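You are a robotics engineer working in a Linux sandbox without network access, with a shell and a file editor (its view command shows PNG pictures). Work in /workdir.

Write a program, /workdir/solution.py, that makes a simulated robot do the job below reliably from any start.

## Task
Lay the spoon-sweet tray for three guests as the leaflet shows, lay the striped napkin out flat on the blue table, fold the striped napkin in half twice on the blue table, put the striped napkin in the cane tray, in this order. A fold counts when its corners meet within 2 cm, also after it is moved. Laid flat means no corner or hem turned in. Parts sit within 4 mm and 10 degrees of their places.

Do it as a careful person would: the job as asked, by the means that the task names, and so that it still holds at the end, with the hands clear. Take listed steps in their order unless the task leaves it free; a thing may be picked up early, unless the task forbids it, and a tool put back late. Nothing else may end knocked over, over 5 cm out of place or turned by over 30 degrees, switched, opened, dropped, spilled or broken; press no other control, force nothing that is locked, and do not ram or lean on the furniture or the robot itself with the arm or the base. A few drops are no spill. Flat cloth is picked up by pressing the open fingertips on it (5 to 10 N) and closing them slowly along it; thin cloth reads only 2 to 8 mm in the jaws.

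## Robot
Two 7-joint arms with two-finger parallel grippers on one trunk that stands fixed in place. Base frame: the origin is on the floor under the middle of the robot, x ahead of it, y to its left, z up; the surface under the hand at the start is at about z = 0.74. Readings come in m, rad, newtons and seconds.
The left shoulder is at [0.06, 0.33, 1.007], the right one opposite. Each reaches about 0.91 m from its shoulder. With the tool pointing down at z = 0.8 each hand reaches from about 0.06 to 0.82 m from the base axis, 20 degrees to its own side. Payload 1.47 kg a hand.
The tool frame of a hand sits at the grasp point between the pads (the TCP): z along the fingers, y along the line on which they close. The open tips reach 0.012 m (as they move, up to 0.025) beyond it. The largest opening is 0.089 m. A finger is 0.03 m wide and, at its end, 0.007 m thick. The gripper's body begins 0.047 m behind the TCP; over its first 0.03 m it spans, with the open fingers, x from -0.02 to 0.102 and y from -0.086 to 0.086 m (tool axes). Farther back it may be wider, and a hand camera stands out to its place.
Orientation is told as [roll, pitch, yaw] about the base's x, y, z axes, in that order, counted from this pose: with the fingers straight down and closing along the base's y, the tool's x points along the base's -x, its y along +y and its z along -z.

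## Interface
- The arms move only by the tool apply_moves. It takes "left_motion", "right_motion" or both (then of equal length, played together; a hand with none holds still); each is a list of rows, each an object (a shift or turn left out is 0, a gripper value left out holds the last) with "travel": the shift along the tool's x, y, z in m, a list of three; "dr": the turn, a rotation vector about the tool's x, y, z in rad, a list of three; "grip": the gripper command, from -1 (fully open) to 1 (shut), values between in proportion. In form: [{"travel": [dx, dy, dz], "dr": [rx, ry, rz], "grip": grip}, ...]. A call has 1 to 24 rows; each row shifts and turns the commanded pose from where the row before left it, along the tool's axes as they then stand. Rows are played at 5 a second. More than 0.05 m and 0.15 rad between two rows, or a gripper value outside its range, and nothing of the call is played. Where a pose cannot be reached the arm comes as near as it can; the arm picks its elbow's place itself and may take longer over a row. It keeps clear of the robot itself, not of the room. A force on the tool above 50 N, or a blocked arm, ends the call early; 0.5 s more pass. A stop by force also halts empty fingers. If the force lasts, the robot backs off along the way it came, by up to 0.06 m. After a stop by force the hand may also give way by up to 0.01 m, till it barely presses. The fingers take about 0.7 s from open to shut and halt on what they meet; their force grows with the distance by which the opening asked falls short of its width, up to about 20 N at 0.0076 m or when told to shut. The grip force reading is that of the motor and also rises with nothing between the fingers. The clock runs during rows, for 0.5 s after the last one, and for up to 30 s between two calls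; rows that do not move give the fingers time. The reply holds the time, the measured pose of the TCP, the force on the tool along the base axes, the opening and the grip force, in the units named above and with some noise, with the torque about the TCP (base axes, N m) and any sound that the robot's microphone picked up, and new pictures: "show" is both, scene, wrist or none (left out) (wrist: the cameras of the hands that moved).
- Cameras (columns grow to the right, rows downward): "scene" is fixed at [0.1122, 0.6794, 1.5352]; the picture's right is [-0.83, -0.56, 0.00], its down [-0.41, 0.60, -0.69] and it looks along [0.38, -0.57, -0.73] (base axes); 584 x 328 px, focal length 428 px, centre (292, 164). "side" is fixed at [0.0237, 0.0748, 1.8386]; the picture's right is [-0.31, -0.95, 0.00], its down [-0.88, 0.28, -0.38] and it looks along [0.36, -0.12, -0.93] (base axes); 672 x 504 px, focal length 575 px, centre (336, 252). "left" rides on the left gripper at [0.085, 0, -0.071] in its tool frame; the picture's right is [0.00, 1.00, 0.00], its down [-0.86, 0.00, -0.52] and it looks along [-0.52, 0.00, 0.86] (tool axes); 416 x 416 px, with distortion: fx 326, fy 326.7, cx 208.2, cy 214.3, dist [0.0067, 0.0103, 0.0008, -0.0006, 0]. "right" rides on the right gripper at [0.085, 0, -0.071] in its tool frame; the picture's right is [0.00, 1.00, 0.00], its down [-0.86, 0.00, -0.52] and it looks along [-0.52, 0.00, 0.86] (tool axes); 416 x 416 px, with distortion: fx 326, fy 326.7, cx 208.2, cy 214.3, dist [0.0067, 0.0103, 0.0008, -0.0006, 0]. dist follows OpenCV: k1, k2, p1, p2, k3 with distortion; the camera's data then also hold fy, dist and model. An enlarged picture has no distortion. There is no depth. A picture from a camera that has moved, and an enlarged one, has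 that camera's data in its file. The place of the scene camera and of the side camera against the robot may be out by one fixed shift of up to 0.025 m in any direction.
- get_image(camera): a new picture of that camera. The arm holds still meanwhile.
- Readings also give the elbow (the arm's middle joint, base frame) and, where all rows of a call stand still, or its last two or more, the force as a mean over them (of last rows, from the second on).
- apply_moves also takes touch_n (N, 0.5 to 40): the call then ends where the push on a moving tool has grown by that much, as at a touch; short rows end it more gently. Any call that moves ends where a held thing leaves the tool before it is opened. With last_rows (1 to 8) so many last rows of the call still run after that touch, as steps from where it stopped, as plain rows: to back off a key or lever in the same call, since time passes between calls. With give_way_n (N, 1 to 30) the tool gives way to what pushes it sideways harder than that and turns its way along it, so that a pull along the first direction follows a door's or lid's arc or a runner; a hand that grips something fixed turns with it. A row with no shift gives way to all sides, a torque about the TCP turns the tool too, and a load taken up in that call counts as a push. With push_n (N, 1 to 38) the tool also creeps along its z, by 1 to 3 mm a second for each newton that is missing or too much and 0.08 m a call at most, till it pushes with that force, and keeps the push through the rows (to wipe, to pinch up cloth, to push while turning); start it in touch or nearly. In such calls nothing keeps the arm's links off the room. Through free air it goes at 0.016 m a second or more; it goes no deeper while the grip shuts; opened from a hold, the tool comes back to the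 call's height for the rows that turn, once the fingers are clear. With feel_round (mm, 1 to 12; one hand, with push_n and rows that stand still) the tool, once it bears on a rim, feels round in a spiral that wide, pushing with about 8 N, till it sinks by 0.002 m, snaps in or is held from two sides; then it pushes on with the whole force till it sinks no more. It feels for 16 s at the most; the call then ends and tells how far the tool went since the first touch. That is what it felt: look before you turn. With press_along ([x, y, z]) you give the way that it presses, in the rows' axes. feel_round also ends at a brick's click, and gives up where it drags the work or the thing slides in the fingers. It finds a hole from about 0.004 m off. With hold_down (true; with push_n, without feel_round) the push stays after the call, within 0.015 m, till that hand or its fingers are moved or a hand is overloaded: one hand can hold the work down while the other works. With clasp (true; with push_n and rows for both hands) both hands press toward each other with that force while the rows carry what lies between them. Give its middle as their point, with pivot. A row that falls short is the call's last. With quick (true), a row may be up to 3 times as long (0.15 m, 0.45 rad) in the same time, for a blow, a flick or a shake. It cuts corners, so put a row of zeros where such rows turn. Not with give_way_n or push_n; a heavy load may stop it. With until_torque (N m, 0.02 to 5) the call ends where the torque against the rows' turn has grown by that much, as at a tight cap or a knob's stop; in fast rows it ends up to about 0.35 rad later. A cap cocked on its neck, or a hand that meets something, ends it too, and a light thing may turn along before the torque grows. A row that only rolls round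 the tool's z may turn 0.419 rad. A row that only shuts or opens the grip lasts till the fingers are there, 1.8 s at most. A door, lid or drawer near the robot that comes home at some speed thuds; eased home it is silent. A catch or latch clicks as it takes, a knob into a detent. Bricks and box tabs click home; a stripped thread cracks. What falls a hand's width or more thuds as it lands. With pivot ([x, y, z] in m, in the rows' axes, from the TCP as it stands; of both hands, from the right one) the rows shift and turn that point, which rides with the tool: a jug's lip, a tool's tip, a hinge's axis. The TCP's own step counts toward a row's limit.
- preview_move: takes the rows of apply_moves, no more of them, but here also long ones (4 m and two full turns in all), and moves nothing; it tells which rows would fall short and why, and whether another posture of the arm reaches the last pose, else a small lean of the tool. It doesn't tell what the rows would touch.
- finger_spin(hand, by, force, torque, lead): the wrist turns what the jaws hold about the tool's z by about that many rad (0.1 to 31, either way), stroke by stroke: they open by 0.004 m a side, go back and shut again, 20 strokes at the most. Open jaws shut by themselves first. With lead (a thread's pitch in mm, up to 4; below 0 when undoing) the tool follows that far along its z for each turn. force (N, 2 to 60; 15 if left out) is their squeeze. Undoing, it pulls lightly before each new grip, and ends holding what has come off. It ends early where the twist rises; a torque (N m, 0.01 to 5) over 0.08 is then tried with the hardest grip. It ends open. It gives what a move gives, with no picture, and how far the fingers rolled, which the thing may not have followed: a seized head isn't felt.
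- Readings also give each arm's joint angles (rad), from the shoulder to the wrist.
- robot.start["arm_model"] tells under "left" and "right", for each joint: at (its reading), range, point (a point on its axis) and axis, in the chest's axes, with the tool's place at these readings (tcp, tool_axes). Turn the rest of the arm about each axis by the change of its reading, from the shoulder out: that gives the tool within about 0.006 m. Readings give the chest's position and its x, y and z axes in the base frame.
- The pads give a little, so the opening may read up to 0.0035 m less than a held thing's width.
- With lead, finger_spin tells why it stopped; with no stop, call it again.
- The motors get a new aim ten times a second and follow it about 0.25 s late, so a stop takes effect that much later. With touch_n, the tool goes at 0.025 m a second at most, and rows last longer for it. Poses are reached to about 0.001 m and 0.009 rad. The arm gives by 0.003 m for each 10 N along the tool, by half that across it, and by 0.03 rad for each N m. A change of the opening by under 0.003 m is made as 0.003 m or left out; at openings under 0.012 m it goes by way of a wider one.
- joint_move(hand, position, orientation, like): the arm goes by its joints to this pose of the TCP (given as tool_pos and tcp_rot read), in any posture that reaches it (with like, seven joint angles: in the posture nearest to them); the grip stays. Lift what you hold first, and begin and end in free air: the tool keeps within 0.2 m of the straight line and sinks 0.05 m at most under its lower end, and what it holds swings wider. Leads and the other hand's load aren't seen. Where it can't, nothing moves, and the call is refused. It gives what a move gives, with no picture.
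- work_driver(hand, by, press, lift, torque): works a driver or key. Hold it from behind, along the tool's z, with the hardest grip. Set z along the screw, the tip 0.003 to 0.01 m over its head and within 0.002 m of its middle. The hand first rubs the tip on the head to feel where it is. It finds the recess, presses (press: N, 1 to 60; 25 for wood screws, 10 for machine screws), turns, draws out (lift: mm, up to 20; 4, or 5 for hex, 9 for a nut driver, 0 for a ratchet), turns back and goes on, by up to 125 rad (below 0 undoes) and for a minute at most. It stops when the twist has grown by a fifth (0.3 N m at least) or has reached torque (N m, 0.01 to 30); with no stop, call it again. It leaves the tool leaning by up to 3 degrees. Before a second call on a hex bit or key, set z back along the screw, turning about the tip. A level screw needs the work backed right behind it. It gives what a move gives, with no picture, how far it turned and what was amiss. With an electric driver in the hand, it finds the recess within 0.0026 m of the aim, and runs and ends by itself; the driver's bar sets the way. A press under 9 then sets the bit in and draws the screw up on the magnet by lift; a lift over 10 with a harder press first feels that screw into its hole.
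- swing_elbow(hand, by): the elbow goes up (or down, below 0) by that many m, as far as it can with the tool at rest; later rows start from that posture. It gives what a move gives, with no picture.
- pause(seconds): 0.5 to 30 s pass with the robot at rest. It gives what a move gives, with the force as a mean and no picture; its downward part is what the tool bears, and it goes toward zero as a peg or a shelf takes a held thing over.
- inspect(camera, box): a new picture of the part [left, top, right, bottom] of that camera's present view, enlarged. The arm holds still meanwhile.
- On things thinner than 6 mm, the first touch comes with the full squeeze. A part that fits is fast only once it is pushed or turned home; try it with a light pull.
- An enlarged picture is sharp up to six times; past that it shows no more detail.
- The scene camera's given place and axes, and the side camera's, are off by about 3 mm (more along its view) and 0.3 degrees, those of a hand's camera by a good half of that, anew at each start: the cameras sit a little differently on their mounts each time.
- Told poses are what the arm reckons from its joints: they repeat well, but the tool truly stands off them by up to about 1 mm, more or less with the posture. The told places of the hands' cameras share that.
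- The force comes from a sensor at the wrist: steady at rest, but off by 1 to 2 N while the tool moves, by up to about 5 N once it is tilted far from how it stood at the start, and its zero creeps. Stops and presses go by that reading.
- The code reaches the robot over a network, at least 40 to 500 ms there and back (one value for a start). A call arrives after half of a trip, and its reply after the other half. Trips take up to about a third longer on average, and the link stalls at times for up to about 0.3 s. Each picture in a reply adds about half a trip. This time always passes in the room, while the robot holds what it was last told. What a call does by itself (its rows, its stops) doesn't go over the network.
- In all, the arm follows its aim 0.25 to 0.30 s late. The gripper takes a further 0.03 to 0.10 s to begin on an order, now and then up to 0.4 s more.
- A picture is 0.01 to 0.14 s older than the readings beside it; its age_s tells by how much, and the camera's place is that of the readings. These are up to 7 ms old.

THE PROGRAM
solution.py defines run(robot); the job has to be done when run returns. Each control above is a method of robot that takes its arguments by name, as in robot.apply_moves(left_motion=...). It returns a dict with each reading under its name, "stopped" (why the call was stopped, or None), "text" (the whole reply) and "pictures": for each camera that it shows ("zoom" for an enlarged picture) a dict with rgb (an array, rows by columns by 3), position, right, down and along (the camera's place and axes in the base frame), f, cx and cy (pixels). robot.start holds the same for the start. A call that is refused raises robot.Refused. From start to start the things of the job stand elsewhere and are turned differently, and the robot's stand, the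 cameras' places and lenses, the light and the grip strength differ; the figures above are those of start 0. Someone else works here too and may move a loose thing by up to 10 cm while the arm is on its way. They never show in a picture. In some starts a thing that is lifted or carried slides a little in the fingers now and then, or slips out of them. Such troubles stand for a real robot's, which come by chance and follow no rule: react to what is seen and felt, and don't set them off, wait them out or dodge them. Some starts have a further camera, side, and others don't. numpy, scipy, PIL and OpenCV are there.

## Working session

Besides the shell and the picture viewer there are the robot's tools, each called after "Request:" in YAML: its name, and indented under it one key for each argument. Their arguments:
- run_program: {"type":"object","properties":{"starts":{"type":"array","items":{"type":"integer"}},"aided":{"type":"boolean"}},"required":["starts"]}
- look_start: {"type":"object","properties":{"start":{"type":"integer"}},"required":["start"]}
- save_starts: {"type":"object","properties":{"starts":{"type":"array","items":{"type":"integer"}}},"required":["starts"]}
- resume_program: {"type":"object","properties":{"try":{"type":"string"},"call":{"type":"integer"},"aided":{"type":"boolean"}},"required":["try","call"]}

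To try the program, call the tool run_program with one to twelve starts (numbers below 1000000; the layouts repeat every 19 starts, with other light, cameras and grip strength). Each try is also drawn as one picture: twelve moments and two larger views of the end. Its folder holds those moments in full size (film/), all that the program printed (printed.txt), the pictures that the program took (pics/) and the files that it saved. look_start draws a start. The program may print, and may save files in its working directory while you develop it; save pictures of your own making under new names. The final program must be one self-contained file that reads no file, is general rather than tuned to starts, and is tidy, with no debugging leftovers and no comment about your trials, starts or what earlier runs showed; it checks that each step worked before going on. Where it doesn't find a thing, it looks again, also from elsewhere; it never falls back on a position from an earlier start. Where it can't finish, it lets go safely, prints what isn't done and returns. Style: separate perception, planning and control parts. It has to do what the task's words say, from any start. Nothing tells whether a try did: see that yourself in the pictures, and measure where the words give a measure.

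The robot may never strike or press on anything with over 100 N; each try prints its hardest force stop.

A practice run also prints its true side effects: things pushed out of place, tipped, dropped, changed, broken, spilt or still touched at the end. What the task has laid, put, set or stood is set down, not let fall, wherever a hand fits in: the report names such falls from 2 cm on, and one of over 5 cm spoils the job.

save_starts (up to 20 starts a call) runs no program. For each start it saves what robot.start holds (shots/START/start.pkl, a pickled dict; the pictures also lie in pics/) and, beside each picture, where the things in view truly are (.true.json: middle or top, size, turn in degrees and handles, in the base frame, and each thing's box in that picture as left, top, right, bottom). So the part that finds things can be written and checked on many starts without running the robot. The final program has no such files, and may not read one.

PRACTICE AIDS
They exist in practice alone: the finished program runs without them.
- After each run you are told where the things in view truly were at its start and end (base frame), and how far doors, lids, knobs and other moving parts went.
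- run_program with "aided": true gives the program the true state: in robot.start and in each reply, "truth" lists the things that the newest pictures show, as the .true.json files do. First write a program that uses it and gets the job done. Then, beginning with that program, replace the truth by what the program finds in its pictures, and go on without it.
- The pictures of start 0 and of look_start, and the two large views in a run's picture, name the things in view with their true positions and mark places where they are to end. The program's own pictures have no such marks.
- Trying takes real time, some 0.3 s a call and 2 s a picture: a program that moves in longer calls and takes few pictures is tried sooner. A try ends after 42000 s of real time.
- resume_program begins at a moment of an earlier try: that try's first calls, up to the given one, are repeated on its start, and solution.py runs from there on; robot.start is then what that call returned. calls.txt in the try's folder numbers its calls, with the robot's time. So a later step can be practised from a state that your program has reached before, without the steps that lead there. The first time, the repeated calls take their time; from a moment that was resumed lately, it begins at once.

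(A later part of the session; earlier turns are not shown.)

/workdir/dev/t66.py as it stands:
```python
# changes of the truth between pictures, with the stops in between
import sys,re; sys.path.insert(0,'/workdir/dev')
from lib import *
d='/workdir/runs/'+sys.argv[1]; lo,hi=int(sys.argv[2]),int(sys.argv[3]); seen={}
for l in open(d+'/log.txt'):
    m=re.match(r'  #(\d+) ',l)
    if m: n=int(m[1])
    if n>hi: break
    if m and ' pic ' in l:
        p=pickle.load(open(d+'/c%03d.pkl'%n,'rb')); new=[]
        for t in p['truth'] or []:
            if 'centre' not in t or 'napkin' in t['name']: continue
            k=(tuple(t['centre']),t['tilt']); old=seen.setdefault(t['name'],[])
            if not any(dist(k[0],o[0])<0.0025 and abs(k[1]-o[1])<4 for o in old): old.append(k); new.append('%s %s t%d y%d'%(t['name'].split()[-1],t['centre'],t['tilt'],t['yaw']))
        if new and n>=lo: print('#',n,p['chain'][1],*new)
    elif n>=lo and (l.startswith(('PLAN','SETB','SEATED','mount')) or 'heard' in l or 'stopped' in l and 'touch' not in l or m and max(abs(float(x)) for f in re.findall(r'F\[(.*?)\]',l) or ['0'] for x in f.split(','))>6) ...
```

```bash
cd /workdir/dev; cat p5_tray.py
```

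```text
def ring(count, radii, stride):
    """Spots on an ellipse, each far round from the one before."""
    return [np.multiply(radii, heading(2.5 + 2 * np.pi * stride * i / count)) for i in range(count)]


SPIRAL = sorted(patch(np.arange(-3, 4) * 0.0015, np.arange(-1, 2) * 0.0016), key=lambda step: np.hypot(step[0], 0.9 * step[1]))
PROBES = [(step, 0.0) for step in (SPIRAL[0], *ring(7, (0.0026, 0.0023), 2), SPIRAL[0], *ring(11, (0.0046, 0.0042), 4))]
FORK_PROBES = [(step, turn) for count in (5, 9, 13) for turn in (0.0, 0.2, -0.2) for step in SPIRAL[:count]]
FORK_STIFFNESS, ROCKING_OPENING, FORK_LEAN_LIMIT = 4000, 0.036, 0.0068


@dataclass
class Hold:
    """A part in the jaws: where its foot and its outline are in the tool's frame."""
    part: Thing
    plan: Transfer
    grasp: Pose
    foot: np.ndarray
    outline: np.ndarray


class TrayLayer:
    """Sets the jar, the glasses, the dishes and the forks into the serving tray."""

    def __init__(self, bench):
        self.bench, self.arms, self.scene = bench, bench.arms, bench.scene
        self.fork_holds = {}

    def lay(self):
        for _ in range(3):
            for seat in SEATS:
                if seat not in self.scene.seated:
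                    persist(f"a {seat[0].name} is not in its pocket", self.seat_part, *seat, attempts=10)
            if self.all_seated():
                break
        else:
            raise Trouble("not all parts stay in their pockets")
        for slot in self.fork_order():
            persist("a fork is not in the rack", self.stand_fork, slot)
        self.straighten_forks()

    def all_seated(self):
        """Looks down on the tray from two sides. A part that neither view shows in its pocket is searched for anew."""
        bench, scene = self.bench, self.scene
        hand = max(HANDS, key=lambda hand: (hand in bench.calibrated, -dist(scene.tray.xy, SHOULDER[hand][:2])))
        bench.take_turn(hand)
        doubted = list(scene.seated)
        for turn in (0.0, 0.9, -0.9):
            bench.travel(hand, overview_pose(hand, scene.tray.xy, 0.33, turn), MAX_OPENING)
            view = bench.look(hand)
            scene.refresh(view, scene.tray)
            for seat in list(doubted):
                found = fit([view], scene.seat(*seat))
                note('CHECK', seat[0].name, (found.xy - scene.seat(*seat).xy) * 1000, found.score)
                if found.score > (0.75 if seat[0] is GLASS else 0.85) and dist(found.xy, scene.seat(*seat).xy) < 0.005:
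                    doubted.remove(seat)
            if not doubted:
                return True
        scene.seated = [seat for seat in scene.seated if seat not in doubted]
        bench.survey()
        return False

    def fork_order(self):
        """The rack's slots, beginning farthest from the camera, so that no fork hides the next slot."""
        scene = self.scene
        plan = plan_transfer(scene.block_fork(SLOTS[1]), scene.rack_fork(SLOTS[1]), scene.solids())
        return sorted(SLOTS, key=lambda slot: -scene.rack_fork(slot).xy @ heading(plan.place.yaw))

    def seat_part(self, kind, place):
        scene = self.scene
        for part in [part for part in scene.loose if part.kind in STOOD_UP]:
            self.stand_up(part)
        parts = [part for part in scene.loose if part.kind is kind]
        if not parts:
            self.bench.survey()
            raise Setback("it is not to be seen")
        part = min(parts, key=lambda part: (part.lift == 0, dist(part.xy, scene.tray.xy)))
        if part.lift:
            self.move(part, Thing(kind, bare_spot((part.xy + SHARED_REACH) / 2, 0.07, scene)))
        hold = self.pick(part, lambda: part, lambda: scene.seat(kind, place))
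        scene.loose.remove(part)
        self.put(hold, lambda: scene.seat(kind, place))
        self.bench.let_go(hold.plan.hand, GRIPS[kind.name].opening(GRIPS[kind.name].room_after))
        found = scene.seat(kind, place)
        seen = scene.refresh(self.bench.look(hold.plan.hand), found)
        note('SEATED', kind.name, (found.xy - scene.seat(kind, place).xy) * 1000, seen)
        if seen and (dist(found.xy, scene.seat(kind, place).xy) > 0.004 or kind is DISH and found.score < 0.75):
            scene.loose.append(found)
            raise Setback("it does not sit in it")
        scene.seated.append((kind, place))

    def stand_fork(self, slot):
        scene = self.scene
        if not scene.forks_in_block:
            raise Trouble("a fork is not in the rack: none is left in the block")
        source = min(scene.forks_in_block, key=lambda slot: (slot == SLOTS[1], scene.block_fork(slot).xy[0]))
        hold = self.pick(scene.block, lambda: scene.block_fork(source), lambda: scene.rack_fork(slot))
        scene.forks_in_block.remove(source)
        self.put(hold, lambda: scene.rack_fork(slot))
        self.arms.set_opening([hold.plan.hand], GRIPS["fork"].opening(GRIPS["fork"].room_after), rows=4)
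        self.fork_holds[slot] = hold
        self.rock_fork(slot)
        scene.forks_in_rack.append(slot)

    def rocking_pose(self, slot):
        """The pose with the fingertips beside the top of a fork in the rack."""
        hold, fork = self.fork_holds[slot], self.scene.rack_fork(slot)
        return grasp_pose(fork, self.held_over(hold, fork, 0.0).yaw, hold.plan.tilt).moved(up=0.02)

    def rock_fork(self, slot):
        """Nudges a fork's handle until the slot stops it, which turns the tines square.
        Then nudges it back a little past upright, where it rests against the slot's side."""
        arms, hand, middle = self.arms, self.fork_holds[slot].plan.hand, self.rocking_pose(slot)
        across = unit(middle.R[:2, 1])

        def push(shift):
            arms.play({hand: arms.rows({hand: [middle.moved(across * shift)]}, 0.02, ROCKING_OPENING)[hand] + [STILL] * 3})
            return (arms.pose(hand).xy - middle.xy) @ across, arms.force(hand)[:2] @ across

        push(0.0)
        _, free = push(0.011)
        for shift in np.arange(0.0175, 0.028, 0.0008):
            reached, force = push(shift)
            if free - force > 1.2:
                break
        else:
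            self.bench.let_go(hand, ROCKING_OPENING)
            raise Trouble("a fork does not stand in the rack")
        back = reached - (free - force) / FORK_STIFFNESS - ROCKING_OPENING - 0.0009
        push(back + 0.004)
        if push(back + 0.0003)[0] > back + 0.0009:
            push(back + 0.0003)
        note('ROCK', 1000 * (back + ROCKING_OPENING + 0.0009), free - force, 1000 * ((arms.pose(hand).xy - middle.xy) @ across - back))
        arms.go(hand, arms.pose(hand).moved(across * 0.001, 0.016), speed=0.01)
        self.bench.let_go(hand, ROCKING_OPENING)

    def straighten_forks(self):
        """Looks down on the rack, and rocks those forks again that lean too far."""
        bench, scene = self.bench, self.scene
        hand = self.fork_holds[scene.forks_in_rack[-1]].plan.hand
        for _ in range(4):
            bench.take_turn(hand)
            bench.travel(hand, overview_pose(hand, scene.rack().xy, 0.31), MAX_OPENING)
            view = bench.look(hand)
            scene.refresh(view, scene.tray, least_shift=0.004)
            leaning = [slot for slot in SLOTS if scene.fork_lean(view, slot) > FORK_LEAN_LIMIT]
            if not leaning:
                break
            for slot in leaning:
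                hand = self.fork_holds[slot].plan.hand
                bench.take_turn(hand)
                bench.travel(hand, self.rocking_pose(slot).moved(up=0.04), ROCKING_OPENING)
                self.rock_fork(slot)
        bench.park(hand)

    def stand_up(self, part):
        """Lays a fallen part down where there is room round it, grips it aslant, and turns it onto its foot."""
        arms, bench, scene, grip = self.arms, self.bench, self.scene, GRIPS[part.kind.name]
        hand, place = righting_place(part, scene)
        note('RIGHT', hand, place.xy, place.yaw)
        for other in [other for other in scene.loose if other is not part and other.kind not in STOOD_UP]:
            if part.gap(other.corners()).min() < 0.03 and plan_transfer(part, place, scene.solids()).cost > 20:
                self.move(other, Thing(other.kind, bare_spot(other.xy, 0.08, scene)))
                hand, place = righting_place(part, scene)
        self.move(part, place)
        bench.take_turn(hand)
        astride, opening = grasp_pose(part, place.yaw + np.pi, 0.0), grip.opening(0.012)
        bench.travel(hand, astride.moved(up=HOVER), opening)
        arms.go(hand, astride.moved(up=0.04))
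        if arms.go(hand, astride, touch_n=8) != "done":
            arms.go(hand, astride.moved(up=HOVER))
            bench.survey()
            raise Setback("the fingers met something")
        top_ahead = self.widens_ahead(hand, place.yaw) if part.kind is FALLEN_GLASS else np.cos(part.yaw - place.yaw) > 0
        aslant, upright = righting_poses(part, place.yaw, top_ahead)
        arms.go(hand, aslant, speed=0.06, opening=opening)
        arms.set_opening([hand], 0.03, rows=6)
        note('ASLANT', top_ahead, arms.opening(hand))
        if arms.opening(hand) > 0.035:
            arms.go(hand, aslant.at_height(0.07), upright.moved(up=0.03), speed=0.06)
            arms.go(hand, upright.moved(up=-0.015), speed=0.01, touch_n=3)
        bench.let_go(hand, opening)
        scene.loose[scene.loose.index(part)] = Thing(STOOD_UP[part.kind], upright.xy)

    def widens_ahead(self, hand, way):
        """Feels at two places whether a glass between the fingers grows wider along a way, toward its mouth."""
        arms, pose, widths = self.arms, self.arms.pose(hand), []
        for along in (-0.011, 0.011):
            arms.go(hand, pose.moved(along * heading(way)), speed=0.06)
            arms.set_opening([hand], 0.03, rows=6)
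            widths.append(arms.opening(hand))
            arms.set_opening([hand], 0.058, rows=3)
        note('WIDTHS', np.array(widths) * 1000)
        return widths[1] > widths[0]

    def move(self, part, goal):
        """Takes a loose part to another place on the table."""
        hold = self.pick(part, lambda: part, lambda: goal)
        self.scene.loose.remove(part)
        pose = self.held_over(hold, goal, 0.0)
        self.set_down(hold, pose, 0.0)
        part.xy, part.yaw, part.lift = goal.xy, part.yaw + pose.yaw - hold.grasp.yaw, 0.0
        self.scene.loose.append(part)

    def hover_over(self, mark, part, goal):
        """Plans a part's transfer and brings the open hand over it, again if a close look shows things moved."""
        bench, scene = self.bench, self.scene
        grip = GRIPS[part().kind.name]
        for _ in range(4):
            plan = plan_transfer(part(), goal(), scene.solids())
            note('PLAN', part().kind.name, plan)
            planned = [thing.xy for thing in scene.standing()]
            bench.take_turn(plan.hand)
            bench.calibrate(plan.hand, scene.tray)
            bench.travel(plan.hand, plan.pick.moved(up=HOVER), grip.opening(grip.room_before))
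            view = bench.look(plan.hand)
            if not scene.refresh(view, mark):
                bench.survey()
                raise Setback("it is not where it was")
            for thing in scene.loose:
                if thing is not mark and dist(thing.xy, mark.xy) < 0.15 and view.sees(thing.corners()) > 0.8:
                    scene.refresh(view, thing)
            if max(dist(xy, thing.xy) for xy, thing in zip(planned, scene.standing())) < 0.012:
                return plan
        raise Setback("it is never found where it was last seen")

    def pick(self, mark, part, goal):
        """Grips a part, whose place follows from the `mark`; `part` and `goal` tell where they are now."""
        arms, plan = self.arms, self.hover_over(mark, part, goal)
        part, hand = part(), plan.hand
        grip = GRIPS[part.kind.name]
        yaw = plan.pick.yaw + (wrap(part.yaw - plan.pick.yaw, np.pi) if part.kind.period else 0)
        grasp = grasp_pose(part, yaw, plan.tilt)
        above = grasp.moved(up=part.kind.height - grip.tips_at + 0.006)
        arms.go(hand, above)
        arms.settle(hand, above, tolerance=0.001)
        if arms.go(hand, grasp, touch_n=8) != "done":
            arms.go(hand, grasp.moved(up=HOVER))
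            raise Setback("the fingers met something")
        arms.settle(hand, grasp)
        arms.set_opening([hand], max(grip.width - 0.009, 0), rows=5)
        if not grip.holds(arms.opening(hand)):
            self.bench.let_go(hand, grip.opening(grip.room_before))
            raise Setback("the jaws missed it")
        grasp = arms.pose(hand)
        return Hold(part, plan, grasp, (lifted(part.xy, part.lift) - grasp.p) @ grasp.R * [1, 0, 1],
                    (part.corners() - grasp.p) @ grasp.R)

    def in_hand(self, hold):
        """The held part as it stands now."""
        pose = self.arms.pose(hold.plan.hand)
        foot = pose.p + pose.R @ hold.foot
        return Thing(hold.part.kind, foot[:2], pose.yaw, foot[2] - TABLE_Z)

    def check_hold(self, hold):
        """Gives up a part that has left the jaws, and sets one back that has slid far in them."""
        hand = hold.plan.hand
        if not GRIPS[hold.part.kind.name].holds(self.arms.opening(hand)):
            self.arms.rest()
            if self.arms.squeeze(hand) > 4:
                self.put_back(hold)
            self.bench.survey()
            raise Setback("it slipped in the fingers")

    def held_over(self, hold, goal, height, offset=(0.0, 0.0), turn=0.0):
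        """The pose that holds a part's foot at a height over its goal, offset along the tool's level axes and turned."""
        yaw = hold.plan.place.yaw + (wrap(goal.yaw - hold.plan.place.yaw, np.pi) if goal.kind.period else 0)
        pose = Pose([0, 0, 0], yaw + turn, heading(yaw + turn) * hold.plan.tilt)
        return pose.at(lifted(goal.xy + turn2(yaw) @ offset, height) - pose.R @ hold.foot)

    def sight_tines(self, hold):
        """Holds a fork over the bare table to see where its foot is, since it turns easily between the pads."""
        hand, pose = hold.plan.hand, self.arms.pose(hold.plan.hand)
        sight = pose.R @ (hold.foot - CAMERA_AT)
        to_table = pose.R @ hold.foot - 0.13 * sight / sight[2]
        spot = bare_spot(pose.xy + to_table[:2], 0.06, self.scene)
        for ahead in (0.0, 0.025, -0.025):
            self.bench.travel(hand, pose.at(lifted(spot + (ahead, 0.0), 0) - to_table), load=hold.outline)
            self.check_hold(hold)
            foot = fork_foot(self.bench.look(hand), hold.foot)
            if foot is not None:
                hold.foot = foot * (1, 0.4, 1)
                break
        note('TINES', hold.foot * 1000)

    def aim(self, hold, goal, rim):
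        """Holds a part over its goal as a close look shows it; looks from higher up if the tray is not there."""
        bench, scene, hand = self.bench, self.scene, hold.plan.hand
        if hold.part.kind is FORK:
            self.sight_tines(hold)
        for rise in (0.13, 0.2, None):
            bench.travel(hand, self.held_over(hold, goal(), rim + 0.06), load=hold.outline)
            self.check_hold(hold)
            landmark = scene.rack() if goal().kind is FORK else Thing(POCKET[goal().kind.name], goal().xy)
            if scene.align_tray(bench.look(hand), landmark, self.in_hand(hold)) or not rise:
                return
            bench.travel(hand, self.held_over(hold, goal(), rim + rise), load=hold.outline)
            scene.refresh(bench.look(hand), scene.tray, [self.in_hand(hold)], least_shift=0.008)

    def probe(self, hold, start, lowest):
        """Lowers a part from a pose until it touches. Gives its foot's height then, or None without a touch."""
        arms, hand = self.arms, hold.plan.hand
        touched = arms.go(hand, start, touch_n=5) != "done"
        if not touched:
            arms.settle(hand, start, hold.foot)
            down = lowest - self.in_hand(hold).lift
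            touched = arms.go(hand, arms.pose(hand).moved(up=down), speed=0.007, touch_n=3) != "done"
        return self.in_hand(hold).lift if touched else None

    def put(self, hold, goal):
        """Carries a part to its goal and lowers it, at places round about while it meets the rim.
        A part may have slid in the jaws, so a step between two touches tells the floor as well as its height does.
        A part that sinks by less than that has come askew, and is taken anew."""
        arms, hand, is_fork = self.arms, hold.plan.hand, hold.part.kind is FORK
        rim, floor, pattern = RACK_TOP if is_fork else CORK_TOP, goal().lift, FORK_PROBES if is_fork else PROBES
        arms.go(hand, arms.pose(hand).moved(up=0.045), speed=0.08)
        self.check_hold(hold)
        probes, touches, clear = list(pattern), [], rim + 0.012
        for count in range(len(pattern)):
            offset, turn = probe = probes.pop(0)
            if not touches or not offset.any():
                self.aim(hold, goal, rim)
            depth = self.probe(hold, self.held_over(hold, goal(), clear, offset, turn), floor - 0.005)
            note('DOWN', hold.part.kind.name, count, offset * 1000, turn, depth or 0.0)
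            self.check_hold(hold)
            if depth is None or depth > rim + 0.018:
                arms.go(hand, arms.pose(hand).moved(up=0.03), speed=0.05)
                probes, touches = list(pattern), []
                continue
            doubt = (0.4 if is_fork or not touches else 0.27) * (rim - floor)
            if depth < floor + doubt or any(-doubt < other - depth - (rim - floor) < 0.003 for other, _ in touches):
                return
            if touches and not is_fork and depth < touches[-1][0] - 0.0025:
                break
            if is_fork and len(touches) > 1 and all(abs(other - depth) < 0.0015 for other, _ in touches[:2]):
                hold.foot[2], depth, touches = hold.foot[2] + depth - rim, rim, [(rim, probe)]
            lower = [spot for other, spot in touches if depth - other > (rim - floor) / 2]
            probes = lower[:1] + probes
            touches = [(depth, probe)] + ([] if lower else touches)
            clear = depth + 0.004 + (rim - floor) * (depth < floor + 0.018)
            arms.go(hand, arms.pose(hand).moved(up=clear - depth), speed=0.05)
        self.put_back(hold)
        self.bench.survey()
        raise Setback("it does not go in")

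    def set_down(self, hold, pose, lift):
        """Lowers a part by touch onto ground of a height, from over a pose, and lets go of it."""
        hand, grip = hold.plan.hand, GRIPS[hold.part.kind.name]
        self.arms.go(hand, self.arms.pose(hand).moved(up=0.04), speed=0.08)
        self.bench.travel(hand, pose.moved(up=0.06), load=hold.outline + (0, 0, 0.04))
        if self.arms.squeeze(hand) < 4:
            self.bench.survey()
            raise Setback("it slipped out of the fingers")
        self.probe(hold, pose.moved(up=0.03), lift - 0.005)
        self.bench.let_go(hand, grip.opening(grip.room_after))

    def put_back(self, hold):
        """Sets a part down where it was taken from."""
        part = hold.part
        self.set_down(hold, hold.grasp, part.lift)
        if part.kind is FORK:
            self.scene.forks_in_block.insert(0, min(SLOTS, key=lambda slot: dist(self.scene.block.outward(slot), part.xy)))
```

```bash
cd /workdir/dev; grep -n -A26 "def fork_lean" p2_perception.py p3_planning.py | cut -d- -f3- ; cat t99.py | head -30; sed -n '/ALL DONE/,$p' ../runs/074_start338/log.txt | grep -v "^  #" | cut -c1-150 | tail -32; OMP_NUM_THREADS=1 python3 t66.py 074_start353 200 350 | cut -c1-140 | tail -12
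```

```text
p2_perception.py:512:    def fork_lean(self, view, slot):
        """How far beside its slot a view from above shows the top of a fork in the rack."""
        fork = self.rack_fork(slot)
        tops = find([view], FORK_TOP, Grid.around(fork.xy, 0.022, 0.0005), Thing(Kind("lane", (0.0, 0.007), 0.0, 0.0), fork.xy, fork.yaw), lift=fork.lift)
        note('LEAN', slot[0], [(1000 * fork.inward(top.xy), top.score) for top in tops])
        return max([abs(fork.inward(top.xy)[1]) for top in tops], default=0.0)

    def align_tray(self, view, landmark, *held):
        """Shifts the tray by what a view shows of one of its pockets or its rack. Tells whether that was seen."""
        found = fit([view.without([*self.upright(), *held])], landmark, (0.006, 0.003, 0.0015), UNTURNED)
        note('   align', (found.xy - landmark.xy) * 1000, found.score)
        if found.score >= 0.65:
            self.tray.xy = self.tray.xy + found.xy - landmark.xy
        return found.score >= 0.65
import glob,re,sys,numpy as np
rows=[]
for d in sorted(sum((glob.glob('/workdir/runs/'+a) for a in sys.argv[1:]),[])):
    last={}
    if not glob.glob(d+'/log.txt'): continue
    for l in open(d+'/log.txt'):
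        if l.startswith('LEAN'):
            m=re.search(r'array\(\[(.*?),(.*?)\]',l); last[round(1000*float(l.split()[1]))]=(float(m[1]),float(m[2])) if m else None
        if l.startswith('FORKS end') and last:
            T=re.findall(r'x(-?\d+) y(-?[\d.]+) yaw(-?\d+) tilt(\d+)',l); o=[]
            for x,y,_,t in sorted(T,key=lambda t:int(t[0])):
                s=min(last,key=lambda s:abs(s-int(x))); o.append('%3d%5.1f t%s >%s'%(int(x)-s-1,float(y)+.3,t,'%5.1f%5.1f'%last[s] if last[s] else '   none   '))
            r=d[-12:-9]+d[-3:]+' '+' | '.join(o)
            if not rows or rows[-1][:6]!=r[:6] or re.sub('>.{10}','',rows[-1])!=re.sub('>.{10}','',r): rows.append(r)
            last={}
print('\n'.join(rows))
PINCH r2.9 0.0094 Style(opening=0.038, push=6, cover=0.55, inset=0.0, turn=0.0)
SNAP view 528 share 0.41 box [129 356] d 44 T 0.4 [225, 164, 167, 213, 347, 14] z [13  3 22  1]
EDGE Tip(0.454 -0.259 t0.6 l0.20) Tip(0.414 -0.437 t2.1 l0.02) 0.6505 -0.0507 best 0.6505
EDGE Tip(0.582 -0.178 t0.5 l0.16) Tip(0.693 -0.224 t1.4 l0.49) 0.3836 -0.0699 best 0.6505
EDGE Tip(0.693 -0.224 t1.4 l0.49) Tip(0.454 -0.259 t0.6 l0.20) 0.0013 -0.1273 best 0.6505
EDGE Tip(0.454 -0.259 t0.6 l0.20) Tip(0.693 -0.224 t1.4 l0.49) 0.0013 -0.0516 best 0.6505
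EDGE Tip(0.582 -0.178 t0.5 l0.16) Tip(0.454 -0.259 t0.6 l0.20) -0.0569 -0.0563 best 0.6505
EDGE Tip(0.454 -0.259 t0.6 l0.20) Tip(0.582 -0.178 t0.5 l0.16) -0.0569 -0.0781 best 0.6505
EDGE Tip(0.693 -0.224 t1.4 l0.49) Tip(0.414 -0.437 t2.1 l0.02) -0.44 -0.1273 best 0.6505
EDGE Tip(0.414 -0.437 t2.1 l0.02) Tip(0.693 -0.224 t1.4 l0.49) -0.44 -0.1305 best 0.6505
TUG Tip(0.693 -0.224 t1.4 l0.49) Line(0.434 -0.463 y1.02 s0.000 h0.314) 0.0179
PINCH r1.9 0.0179 Style(opening=0.044, push=3, cover=1.0, inset=0.025, turn=0.0)
SNAP view 542 share 0.33 box [113 354] d 44 T 0.32 [186, 165, 205, 149, 349, 50] z [ 9  0 26  1]
EDGE Tip(0.599 -0.179 t2.1 l0.13) Tip(0.532 -0.429 t0.4 l0.24) 0.8078 -0.0274 best 0.8078
EDGE Tip(0.605 -0.223 t0.5 l0.23) Tip(0.532 -0.429 t0.4 l0.24) 0.5596 -0.0646 best 0.8078
EDGE Tip(0.426 -0.494 t1.9 l0.01) Tip(0.532 -0.429 t0.4 l0.24) 0.0595 -0.1873 best 0.8078
EDGE Tip(0.532 -0.429 t0.4 l0.24) Tip(0.426 -0.494 t1.9 l0.01) 0.0595 -0.1339 best 0.8078
TUG Tip(0.599 -0.179 t2.1 l0.13) Line(0.701 -0.400 y2.58 s0.000 h0.314) 0.0132
PINCH r1.9 0.0132 Style(opening=0.05, push=7, cover=1.0, inset=0.012, turn=0.0)
SNAP view 554 share 0.33 box [111 349] d 48 T 0.33 [182, 172, 217, 137, 351, 53] z [ 8  0 25  1]
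EDGE Tip(0.420 -0.220 t2.5 l0.09) Tip(0.654 -0.297 t0.4 l0.09) 0.92 -0.0369 best 0.92
EDGE Tip(0.504 -0.353 t0.5 l0.24) Tip(0.717 -0.424 t1.5 l0.07) 0.8008 -0.0912 best 0.92
EDGE Tip(0.420 -0.220 t2.5 l0.09) Tip(0.504 -0.353 t0.5 l0.24) 0.5341 -0.057 best 0.92
EDGE Tip(0.504 -0.353 t0.5 l0.24) Tip(0.725 -0.408 t0.7 l0.05) 0.2575 -0.0903 best 0.92
EDGE Tip(0.654 -0.297 t0.4 l0.09) Tip(0.717 -0.424 t1.5 l0.07) -0.1403 -0.1565 best 0.92
EDGE Tip(0.654 -0.297 t0.4 l0.09) Tip(0.725 -0.408 t0.7 l0.05) -0.2854 -0.1617 best 0.92
TUG Tip(0.420 -0.220 t2.5 l0.09) Line(0.713 -0.212 y3.59 s0.000 h0.314) 0.0225
PINCH r4.1 0.0225 Style(opening=0.038, push=3, cover=1.0, inset=0.004, turn=0.0)
   refresh cane tray [ 0.7118 -0.5892] [ 0.0002 -0.0001] 0.0001 1.0
RIM 0.0048 [-0.1533  0.129 ]
   refresh cane tray [ 0.5581 -0.4599] [0.0006 0.0001] 0.0046 0.9688
TROUBLE time
# 207 aim fork [0.511, 0.196, 0.894] t0 y-86
PLAN fork Transfer(hand='left', tilt=0.0, pick=P(0.2903 -0.0201 h0.1049 y4.17 l-0.00,-0.00), place=P(0.5127 0.1725 h0.1129 y1.64 l-0.00,0.00
# 243 hover_over fork [0.512, 0.201, 0.808] t6 y-86
# 253 sight_tines fork [0.27, -0.078, 0.922] t0 y-121
# 255 aim fork [0.513, 0.174, 0.893] t1 y94
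PLAN fork Transfer(hand='left', tilt=0.0, pick=P(0.2791 -0.0389 h0.1049 y1.04 l0.00,0.00), place=P(0.5148 0.1495 h0.1129 y1.64 l-0.00,0.00),
# 292 hover_over fork [0.513, 0.174, 0.808] t2 y94
# 299 sight_tines fork [0.3, -0.009, 0.922] t0 y-120
# 301 sight_tines fork [0.324, -0.009, 0.922] t0 y-120
# 303 sight_tines fork [0.273, -0.009, 0.922] t0 y-120
# 305 aim fork [0.514, 0.15, 0.893] t0 y-86
# 344 straighten_forks fork [0.515, 0.15, 0.808] t2 y-86
```

```bash
cd /workdir/dev; python3 t99.py '074*' '072*' | cut -c1-130; sed -n '/#205 /,/#243 /p' ../runs/074_start353/log.txt | cut -c1-150 | grep -v "pic " | head -44; grep -n "FORK_TOP\b.*=" -A2 p2_perception.py; grep -n "^def find" -A24 p2_perception.py
```

```text
072311   0 -1.4 t2 >  4.7 -8.8 |   0  3.9 t6 >  4.4  4.2 |   0 -1.7 t2 >  4.7 -9.4
072311   0 -0.4 t0 >  4.4 -4.1 |   0  3.9 t6 >  4.6  4.2 |   0 -1.7 t2 >  4.7 -8.1
072312  -1  2.2 t2 >  0.5  5.2 |   0  2.5 t2 >  0.8  4.2 |   0  2.9 t3 >  1.0  5.3
072316  -1  2.6 t2 >  2.9 -0.3 |   0  2.5 t2 >  3.8 -0.3 |  -1  2.3 t1 >  3.4 -0.9
072319  -1 -2.4 t2 >  2.6-11.3 |  -1  3.4 t6 >  4.2  4.4 |  -1 -2.7 t2 >  4.6 -7.7
072321  -2  2.3 t2 > -0.4  4.0 |  -1  1.5 t1 >  0.7  3.0 |  -2  1.5 t2 >  0.6  3.8
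072322  -5  1.1 t6 > -0.4  1.8 |  -1  1.6 t2 >  6.8  3.2 |  -1  0.8 t2 >  5.2  4.0
072322  -5  1.1 t6 > -0.7  1.9 |  -1  1.6 t2 >  6.4  3.3 |  -2 -4.2 t5 >  5.1 -6.5
072324  -2  2.0 t2 > -0.9  3.8 |   0  2.5 t2 >  0.3  3.8 |  -1  1.8 t2 > -0.5  2.7
072326  -1 -1.7 t1 >  0.1 -3.0 |   0 -1.3 t2 >  1.2 -3.6 |  -1 -1.9 t2 >  0.3 -3.4
072328   0  2.3 t2 >  0.4  4.0 |  -1  1.5 t2 > -0.5  3.3 |  -1  1.7 t2 > -0.1  3.5
072332  -1 -2.1 t2 >  4.6 -3.2 |  -1 -2.2 t2 >  5.1 -3.4 |   0 -1.1 t2 >  5.9 -3.0
072334  -2 -2.3 t1 > -0.5 -2.3 |  -2 -3.0 t2 > -0.5 -2.9 |  -1 -2.6 t2 > -0.2 -2.4
074320  -1 -1.1 t2 > -0.3 -4.4 |  -2  3.1 t1 > -0.8  2.4 |  -1  3.4 t2 >  0.4  2.9
074325  -1  2.1 t2 > -0.6  3.4 |  -1  1.4 t2 > -0.8  3.4 |   0  1.8 t2 > -0.2  3.4
074327  -2  2.4 t2 > -1.5  3.4 |  -2  2.3 t2 > -0.9  2.9 |  -2  2.2 t2 >  0.2  2.8
074329  -1 -1.4 t1 >  0.2 -1.7 |  -1 -1.4 t2 >  0.4 -2.3 |  -2 -0.2 t0 >  0.5  0.5
074333  -1 -2.0 t2 >  0.2 -3.5 |  -1 -2.2 t2 >  0.2 -3.3 |  -2 -1.4 t2 > -0.6 -3.0
074336  -2 -2.6 t3 > -1.3 -5.5 |  -1  2.2 t2 > -0.4  2.9 |  -1  2.1 t1 >  0.5  2.8
074338  -2 -2.4 t1 > -0.3 -3.9 |  -2 -3.6 t2 > -0.3 -4.7 |  -1 -2.7 t2 >  0.9 -4.1
074340  -2  2.3 t2 > -1.6  4.0 |  -2  0.4 t0 > -1.5  0.6 |  -1  2.6 t2 > -0.8  3.8
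074347  -1  2.4 t2 > -0.6  4.0 |  -2  1.6 t2 > -0.6  3.8 |  -1  1.7 t2 > -0.3  3.2
074351  -1 -2.1 t2 >  0.2 -3.6 |  -2 -2.3 t2 > -0.4 -3.3 |  -1 -0.2 t0 >  0.9  0.0
074353  -1 -2.4 t2 > -0.5 -3.6 |  -1 -2.0 t2 > -0.0 -3.3 |   3 -1.9 t6 > -0.1 -5.3
074356  -1  2.2 t2 > -0.5  4.5 |  -1  1.9 t2 > -0.4  3.7 |  -1  1.5 t2 > -0.5  3.5
TINES [-1.4    -0.4    96.8993]
  #206 t367/703 travel<aim<put L P(0.5114 0.1944 h0.1996 y1.64 l0.00,-0.00) F[-0.1,0.1,-0.6] w0.0104 g29
   align [ 0.6047 -0.1551] 1.0
  #208 t370/710 probe<put<stand_fork L P(0.5096 0.1958 h0.1504 y1.64 l0.00,-0.00) F[0.3,0.2,-0.5] w0.0104 g28
  #209 t370/712 settle<probe<put L P(0.5102 0.1943 h0.1513 y1.64 l0.00,-0.00) F[-0.1,0.2,-0.8] w0.0104 g28
  #210 t371/713 settle<probe<put L P(0.5115 0.1961 h0.1502 y1.64 l-0.00,-0.00) F[-0.1,0.2,-0.3] w0.0104 g28
  #211 t372/715 settle<probe<put L P(0.5102 0.1953 h0.1510 y1.64 l-0.00,-0.00) F[0.3,0.1,-0.8] w0.0104 g28
  #212 t373/717 settle<probe<put L P(0.5116 0.1944 h0.1512 y1.64 l-0.00,-0.00) F[-0.2,0.0,-0.5] w0.0104 g28
  #213 t376/722 probe<put<stand_fork L P(0.5120 0.1942 h0.1391 y1.64 l-0.00,-0.00) F[0.4,0.3,0.1] w0.0104 g28 touch
DOWN fork 0 [0. 0.] 0.0 0.0422
  #214 t377/724 put<stand_fork<persist L P(0.5120 0.1945 h0.1436 y1.64 l-0.00,-0.00) F[0.2,0.0,-0.8] w0.0104 g28
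  #215 t378/726 probe<put<stand_fork L P(0.5112 0.1954 h0.1424 y1.64 l0.00,0.00) F[0.1,0.4,-0.7] w0.0104 g28
  #216 t379/728 settle<probe<put L P(0.5128 0.1952 h0.1433 y1.64 l0.00,-0.00) F[0.4,0.4,-0.5] w0.0104 g28
  #217 t380/729 settle<probe<put L P(0.5114 0.1954 h0.1432 y1.64 l0.00,-0.00) F[0.2,0.2,-0.6] w0.0104 g28
  #218 t380/731 settle<probe<put L P(0.5127 0.1955 h0.1431 y1.64 l0.00,-0.00) F[-0.2,0.0,-0.6] w0.0104 g28
  #219 t381/732 settle<probe<put L P(0.5116 0.1957 h0.1432 y1.64 l0.00,-0.00) F[0.1,0.1,-0.6] w0.0104 g28
  #220 t383/736 probe<put<stand_fork L P(0.5117 0.1951 h0.1391 y1.64 l0.00,-0.00) F[0.3,0.2,0.1] w0.0104 g28 touch
DOWN fork 1 [ 0.  -1.6] 0.0 0.0422
  #221 t384/738 put<stand_fork<persist L P(0.5116 0.1953 h0.1430 y1.64 l0.00,0.00) F[0.3,0.2,-0.7] w0.0104 g28
  #222 t385/740 probe<put<stand_fork L P(0.5092 0.1951 h0.1431 y1.64 l0.00,-0.00) F[0.4,0.0,-0.5] w0.0104 g28
  #223 t386/741 settle<probe<put L P(0.5091 0.1950 h0.1431 y1.64 l0.00,-0.00) F[0.4,-0.2,-0.6] w0.0104 g28
  #224 t391/752 probe<put<stand_fork L P(0.5085 0.1947 h0.1132 y1.64 l0.00,-0.00) F[0.4,0.3,-0.1] w0.0104 g28 touch
DOWN fork 2 [0.  1.6] 0.0 0.0163
  #225 t393/755 set_opening<stand_fork<persist L P(0.5085 0.1946 h0.1131 y1.64 l0.00,0.00) F[0.6,0.2,-0.1] w0.0245 g0
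  #226 t395/758 push<rock_fork<stand_fork L P(0.5109 0.1966 h0.1327 y1.64 l-0.00,-0.00) F[0.2,-0.2,-0.5] w0.0364 g0
  #227 t397/760 push<rock_fork<stand_fork L P(0.5005 0.1962 h0.1329 y1.64 l0.00,0.00) F[0.6,0.2,-0.4] w0.0364 g0
  #228 t399/762 push<rock_fork<stand_fork L P(0.4936 0.1955 h0.1328 y1.64 l-0.00,-0.00) F[0.3,0.0,-0.3] w0.0364 g0
  #229 t400/764 push<rock_fork<stand_fork L P(0.4928 0.1945 h0.1328 y1.64 l-0.00,-0.00) F[0.3,-0.1,-0.1] w0.0364 g0
  #230 t402/766 push<rock_fork<stand_fork L P(0.4915 0.1952 h0.1327 y1.64 l0.00,0.01) F[0.5,-0.2,-0.5] w0.0364 g0
  #231 t404/768 push<rock_fork<stand_fork L P(0.4915 0.1953 h0.1338 y1.64 l-0.00,-0.00) F[0.4,-0.2,-0.5] w0.0364 g0
  #232 t405/771 push<rock_fork<stand_fork L P(0.4905 0.1952 h0.1326 y1.64 l0.00,-0.00) F[0.1,-0.1,-0.6] w0.0364 g0
  #233 t407/773 push<rock_fork<stand_fork L P(0.4894 0.1950 h0.1327 y1.64 l-0.00,-0.00) F[0.3,-0.2,-0.5] w0.0364 g0
  #234 t408/777 push<rock_fork<stand_fork L P(0.4884 0.1949 h0.1328 y1.63 l0.00,0.01) F[0.9,0.3,-0.7] w0.0367 g0
  #235 t410/781 push<rock_fork<stand_fork L P(0.4883 0.1948 h0.1330 y1.65 l-0.00,-0.01) F[2.7,0.3,-0.2] w0.0367 g2
  #236 t413/786 push<rock_fork<stand_fork L P(0.5205 0.1965 h0.1334 y1.64 l0.00,0.00) F[0.1,-0.1,-0.3] w0.0364 g0
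  #237 t414/790 push<rock_fork<stand_fork L P(0.5258 0.1975 h0.1322 y1.65 l0.00,-0.00) F[0.3,-0.3,-0.5] w0.0364 g0
ROCK 22.2251 2.1017 -0.1716
  #238 t417/793 rock_fork<stand_fork<persist L P(0.5251 0.1976 h0.1491 y1.65 l0.00,-0.00) F[0.4,0.0,-0.2] w0.0364 g0
  #239 t418/795 set_opening<let_go<rock_fork L P(0.5252 0.1976 h0.1493 y1.65 l0.00,-0.00) F[0.5,0.1,-0.4] w0.0364 g0
  #240 t420/796 let_go<rock_fork<stand_fork L P(0.5246 0.1981 h0.1891 y1.65 l0.00,-0.00) F[0.2,-0.1,-0.7] w0.0364 g0
  #241 t421/798 let_go<rock_fork<stand_fork L P(0.5258 0.1981 h0.2434 y1.65 l0.00,-0.00) F[0.6,0.2,-0.8] w0.0364 g0
PLAN fork Transfer(hand='left', tilt=0.0, pick=P(0.2903 -0.0201 h0.1049 y4.17 l-0.00,-0.00), place=P(0.5127 0.1725 h0.1129 y1.64 l-0.00,0.00), cost=np
  #242 t426/804 travel<hover_over<pick L P(0.2890 -0.0202 h0.2008 y4.17 l-0.00,0.00) F[0.4,-0.1,-0.1] w0.0304 g0
190:FORK_TOP = Kind("fork top", (0, 0), 0.0055, 0.1, (0.1, 0.9), 0.2, 0.0, [rings([(0, 0, 0.0054)], -1.5 * BRIGHTNESS, 0.0985, 24)])
191-FORK_FOOT_IN_BLOCK, FORK_FOOT_IN_RACK, TINES_REACH = 0.008, 0.016, 0.0036
192-SEATS = [(kind, place) for kind in (JAR, GLASS, DISH) for place in POCKETS[kind.name]]
--
515:        tops = find([view], FORK_TOP, Grid.around(fork.xy, 0.022, 0.0005), Thing(Kind("lane", (0.0, 0.007), 0.0, 0.0), fork.xy, fork.yaw), lift=fork.lift)
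516-        note('LEAN', slot[0], [(1000 * fork.inward(top.xy), top.score) for top in tops])
517-        return max([abs(fork.inward(top.xy)[1]) for top in tops], default=0.0)
258:def find(views, kind, grid, ground, count=1, yaws=None, taken=(), lift=0.0):
259-    """The places on a ground, best first, where a kind's edges and colour match and no `taken` thing stands."""
260-    edges = kind.edges[:2]
261-    coolest, warmest = (-3.0, 3.0) if kind is GLASS and lift else kind.warmth
262-    if yaws is None:
263-        yaws = np.arange(0, max(kind.period, 1e-6), 1.5 * grid.cell / (np.hypot(*kind.half) + kind.radius))
264-    fields = [edge_field(views, grid, edge, lift) for edge in edges]
265-    top = colour_field(views, grid, lift + kind.height, lambda c: (c @ WARMTH > coolest) & (c @ WARMTH < warmest))
266-    spots = np.mgrid[-1:1:7j, -1:1:7j].reshape(2, -1).T * (0.7 * np.array(kind.half) + 0.55 * kind.radius)
267-    best, best_yaw = np.zeros(grid.shape), np.zeros(grid.shape)
268-    for yaw in yaws:
269-        turn = turn2(yaw)
270-        score = sum(gather(steps[..., axis], edge.points @ turn.T, edge.normals @ turn[axis], grid.cell)
271-                    for edge, steps in zip(edges, fields) for axis in (0, 1)) / len(edges)
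272-        score *= gather(top, spots @ turn.T, 1.0, grid.cell)
273-        best_yaw[score > best] = yaw
274-        best = np.maximum(best, score)
275-    if ground:
276-        best[ground.gap(grid.xy) > 0.005] = 0
277-    found = []
278-    while len(found) < count:
279-        for thing in (*taken, *found[-1:]):
280-            best[thing.gap(grid.xy) < 0.7 * (min(kind.half) + kind.radius)] = 0
281-        cell = np.unravel_index(best.argmax(), grid.shape)
282-        if best[cell] < kind.least_match * (0.65 if lift else 1):
--
288:def find_fallen_glass(views, grid, tray, table):
289-    """Where light streaks run side by side for the length of a glass and no farther, on the table or on the tray."""
290-    def band(layer, yaw, first, last):
291-        return gather(layer, patch(np.arange(first, last, 0.002), np.linspace(-0.02, 0.02, 21)) @ turn2(yaw).T, 1.0, grid.cell)
292-
293-    gap = tray.gap(grid.xy)
294-    warm = ndimage.binary_dilation(colour_field(views, grid, 0.022, lambda colour: colour @ WARMTH > 0.5) > 0.3, iterations=3)
295-    streaks = streak_field(views, grid, 0.022 + CORK_TOP * (gap < 0)) * (table.gap(grid.xy) < -0.005) * ((gap < -0.008) | ~warm)
296-    best, found = FALLEN_GLASS.least_match, []
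297-    for yaw in np.arange(0, np.pi, np.pi / 36):
298-        along = (streaks * np.exp(-2j * yaw)).real.astype(np.float32)
299-        halves = band(along, yaw, -0.035, 0.0), band(along, yaw, 0.001, 0.036)
300-        beyond = np.maximum(band(along, yaw, -0.075, -0.044), 0) + np.maximum(band(along, yaw, 0.045, 0.076), 0)
301-        score = (4 * np.minimum(*halves) + sum(halves)) / 6 - beyond / 2
302-        cell = np.unravel_index(score.argmax(), grid.shape)
303-        if score[cell] > best:
304-            best, found = score[cell], [Thing(FALLEN_GLASS, grid.xy[cell], yaw, CORK_TOP * (gap[cell] < 0), 0.8)]
305-    return found
306-
307-
308-def sight_edges(view, thing, reach):
309-    """Looks for the thing's edges within reach of where they should be.
310-    Gives the model's points, normals and heights, the rays on which they were found, and how many are in sight."""
311-    offsets = np.linspace(-reach, reach, 33)
312-    pixel = dist(view.eye, lifted(thing.xy, thing.lift + thing.kind.height)) / view.picture["f"]
--
394:def find_table(views, grid):
395-    """The table top, as the box around the largest patch of its colour."""
396-    blue = ndimage.binary_opening(colour_field(views, grid, 0.0, is_table) > 0.7, iterations=3)
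397-    labels, _ = ndimage.label(blue)
398-    return box_round(grid.xy[labels == np.argmax(np.bincount(labels[blue]))])
399-
400-
401-class Scene:
402-    """What is known about the things on the table."""
403-    AREA, BACK = ((0.12, -0.74), (1.0, 0.82)), ((0.55, -0.45), (1.2, 0.6))
404-
405-    def __init__(self):
406-        self.table = self.tray = self.block = self.basket = self.leaflet = self.napkin = None
407-        self.loose, self.seated = [], []
408-        self.forks_in_block, self.forks_in_rack = list(SLOTS), []
409-
410-    def seat(self, kind, place):
411-        return Thing(kind, self.tray.outward(place), self.tray.yaw, POCKET_FLOOR)
412-
413-    def rack(self):
414-        return Thing(RACK, self.tray.outward(RACK_AT), self.tray.yaw)
415-
416-    def block_fork(self, slot):
417-        return Thing(FORK, self.block.outward(slot), self.block.yaw, FORK_FOOT_IN_BLOCK)
418-
```

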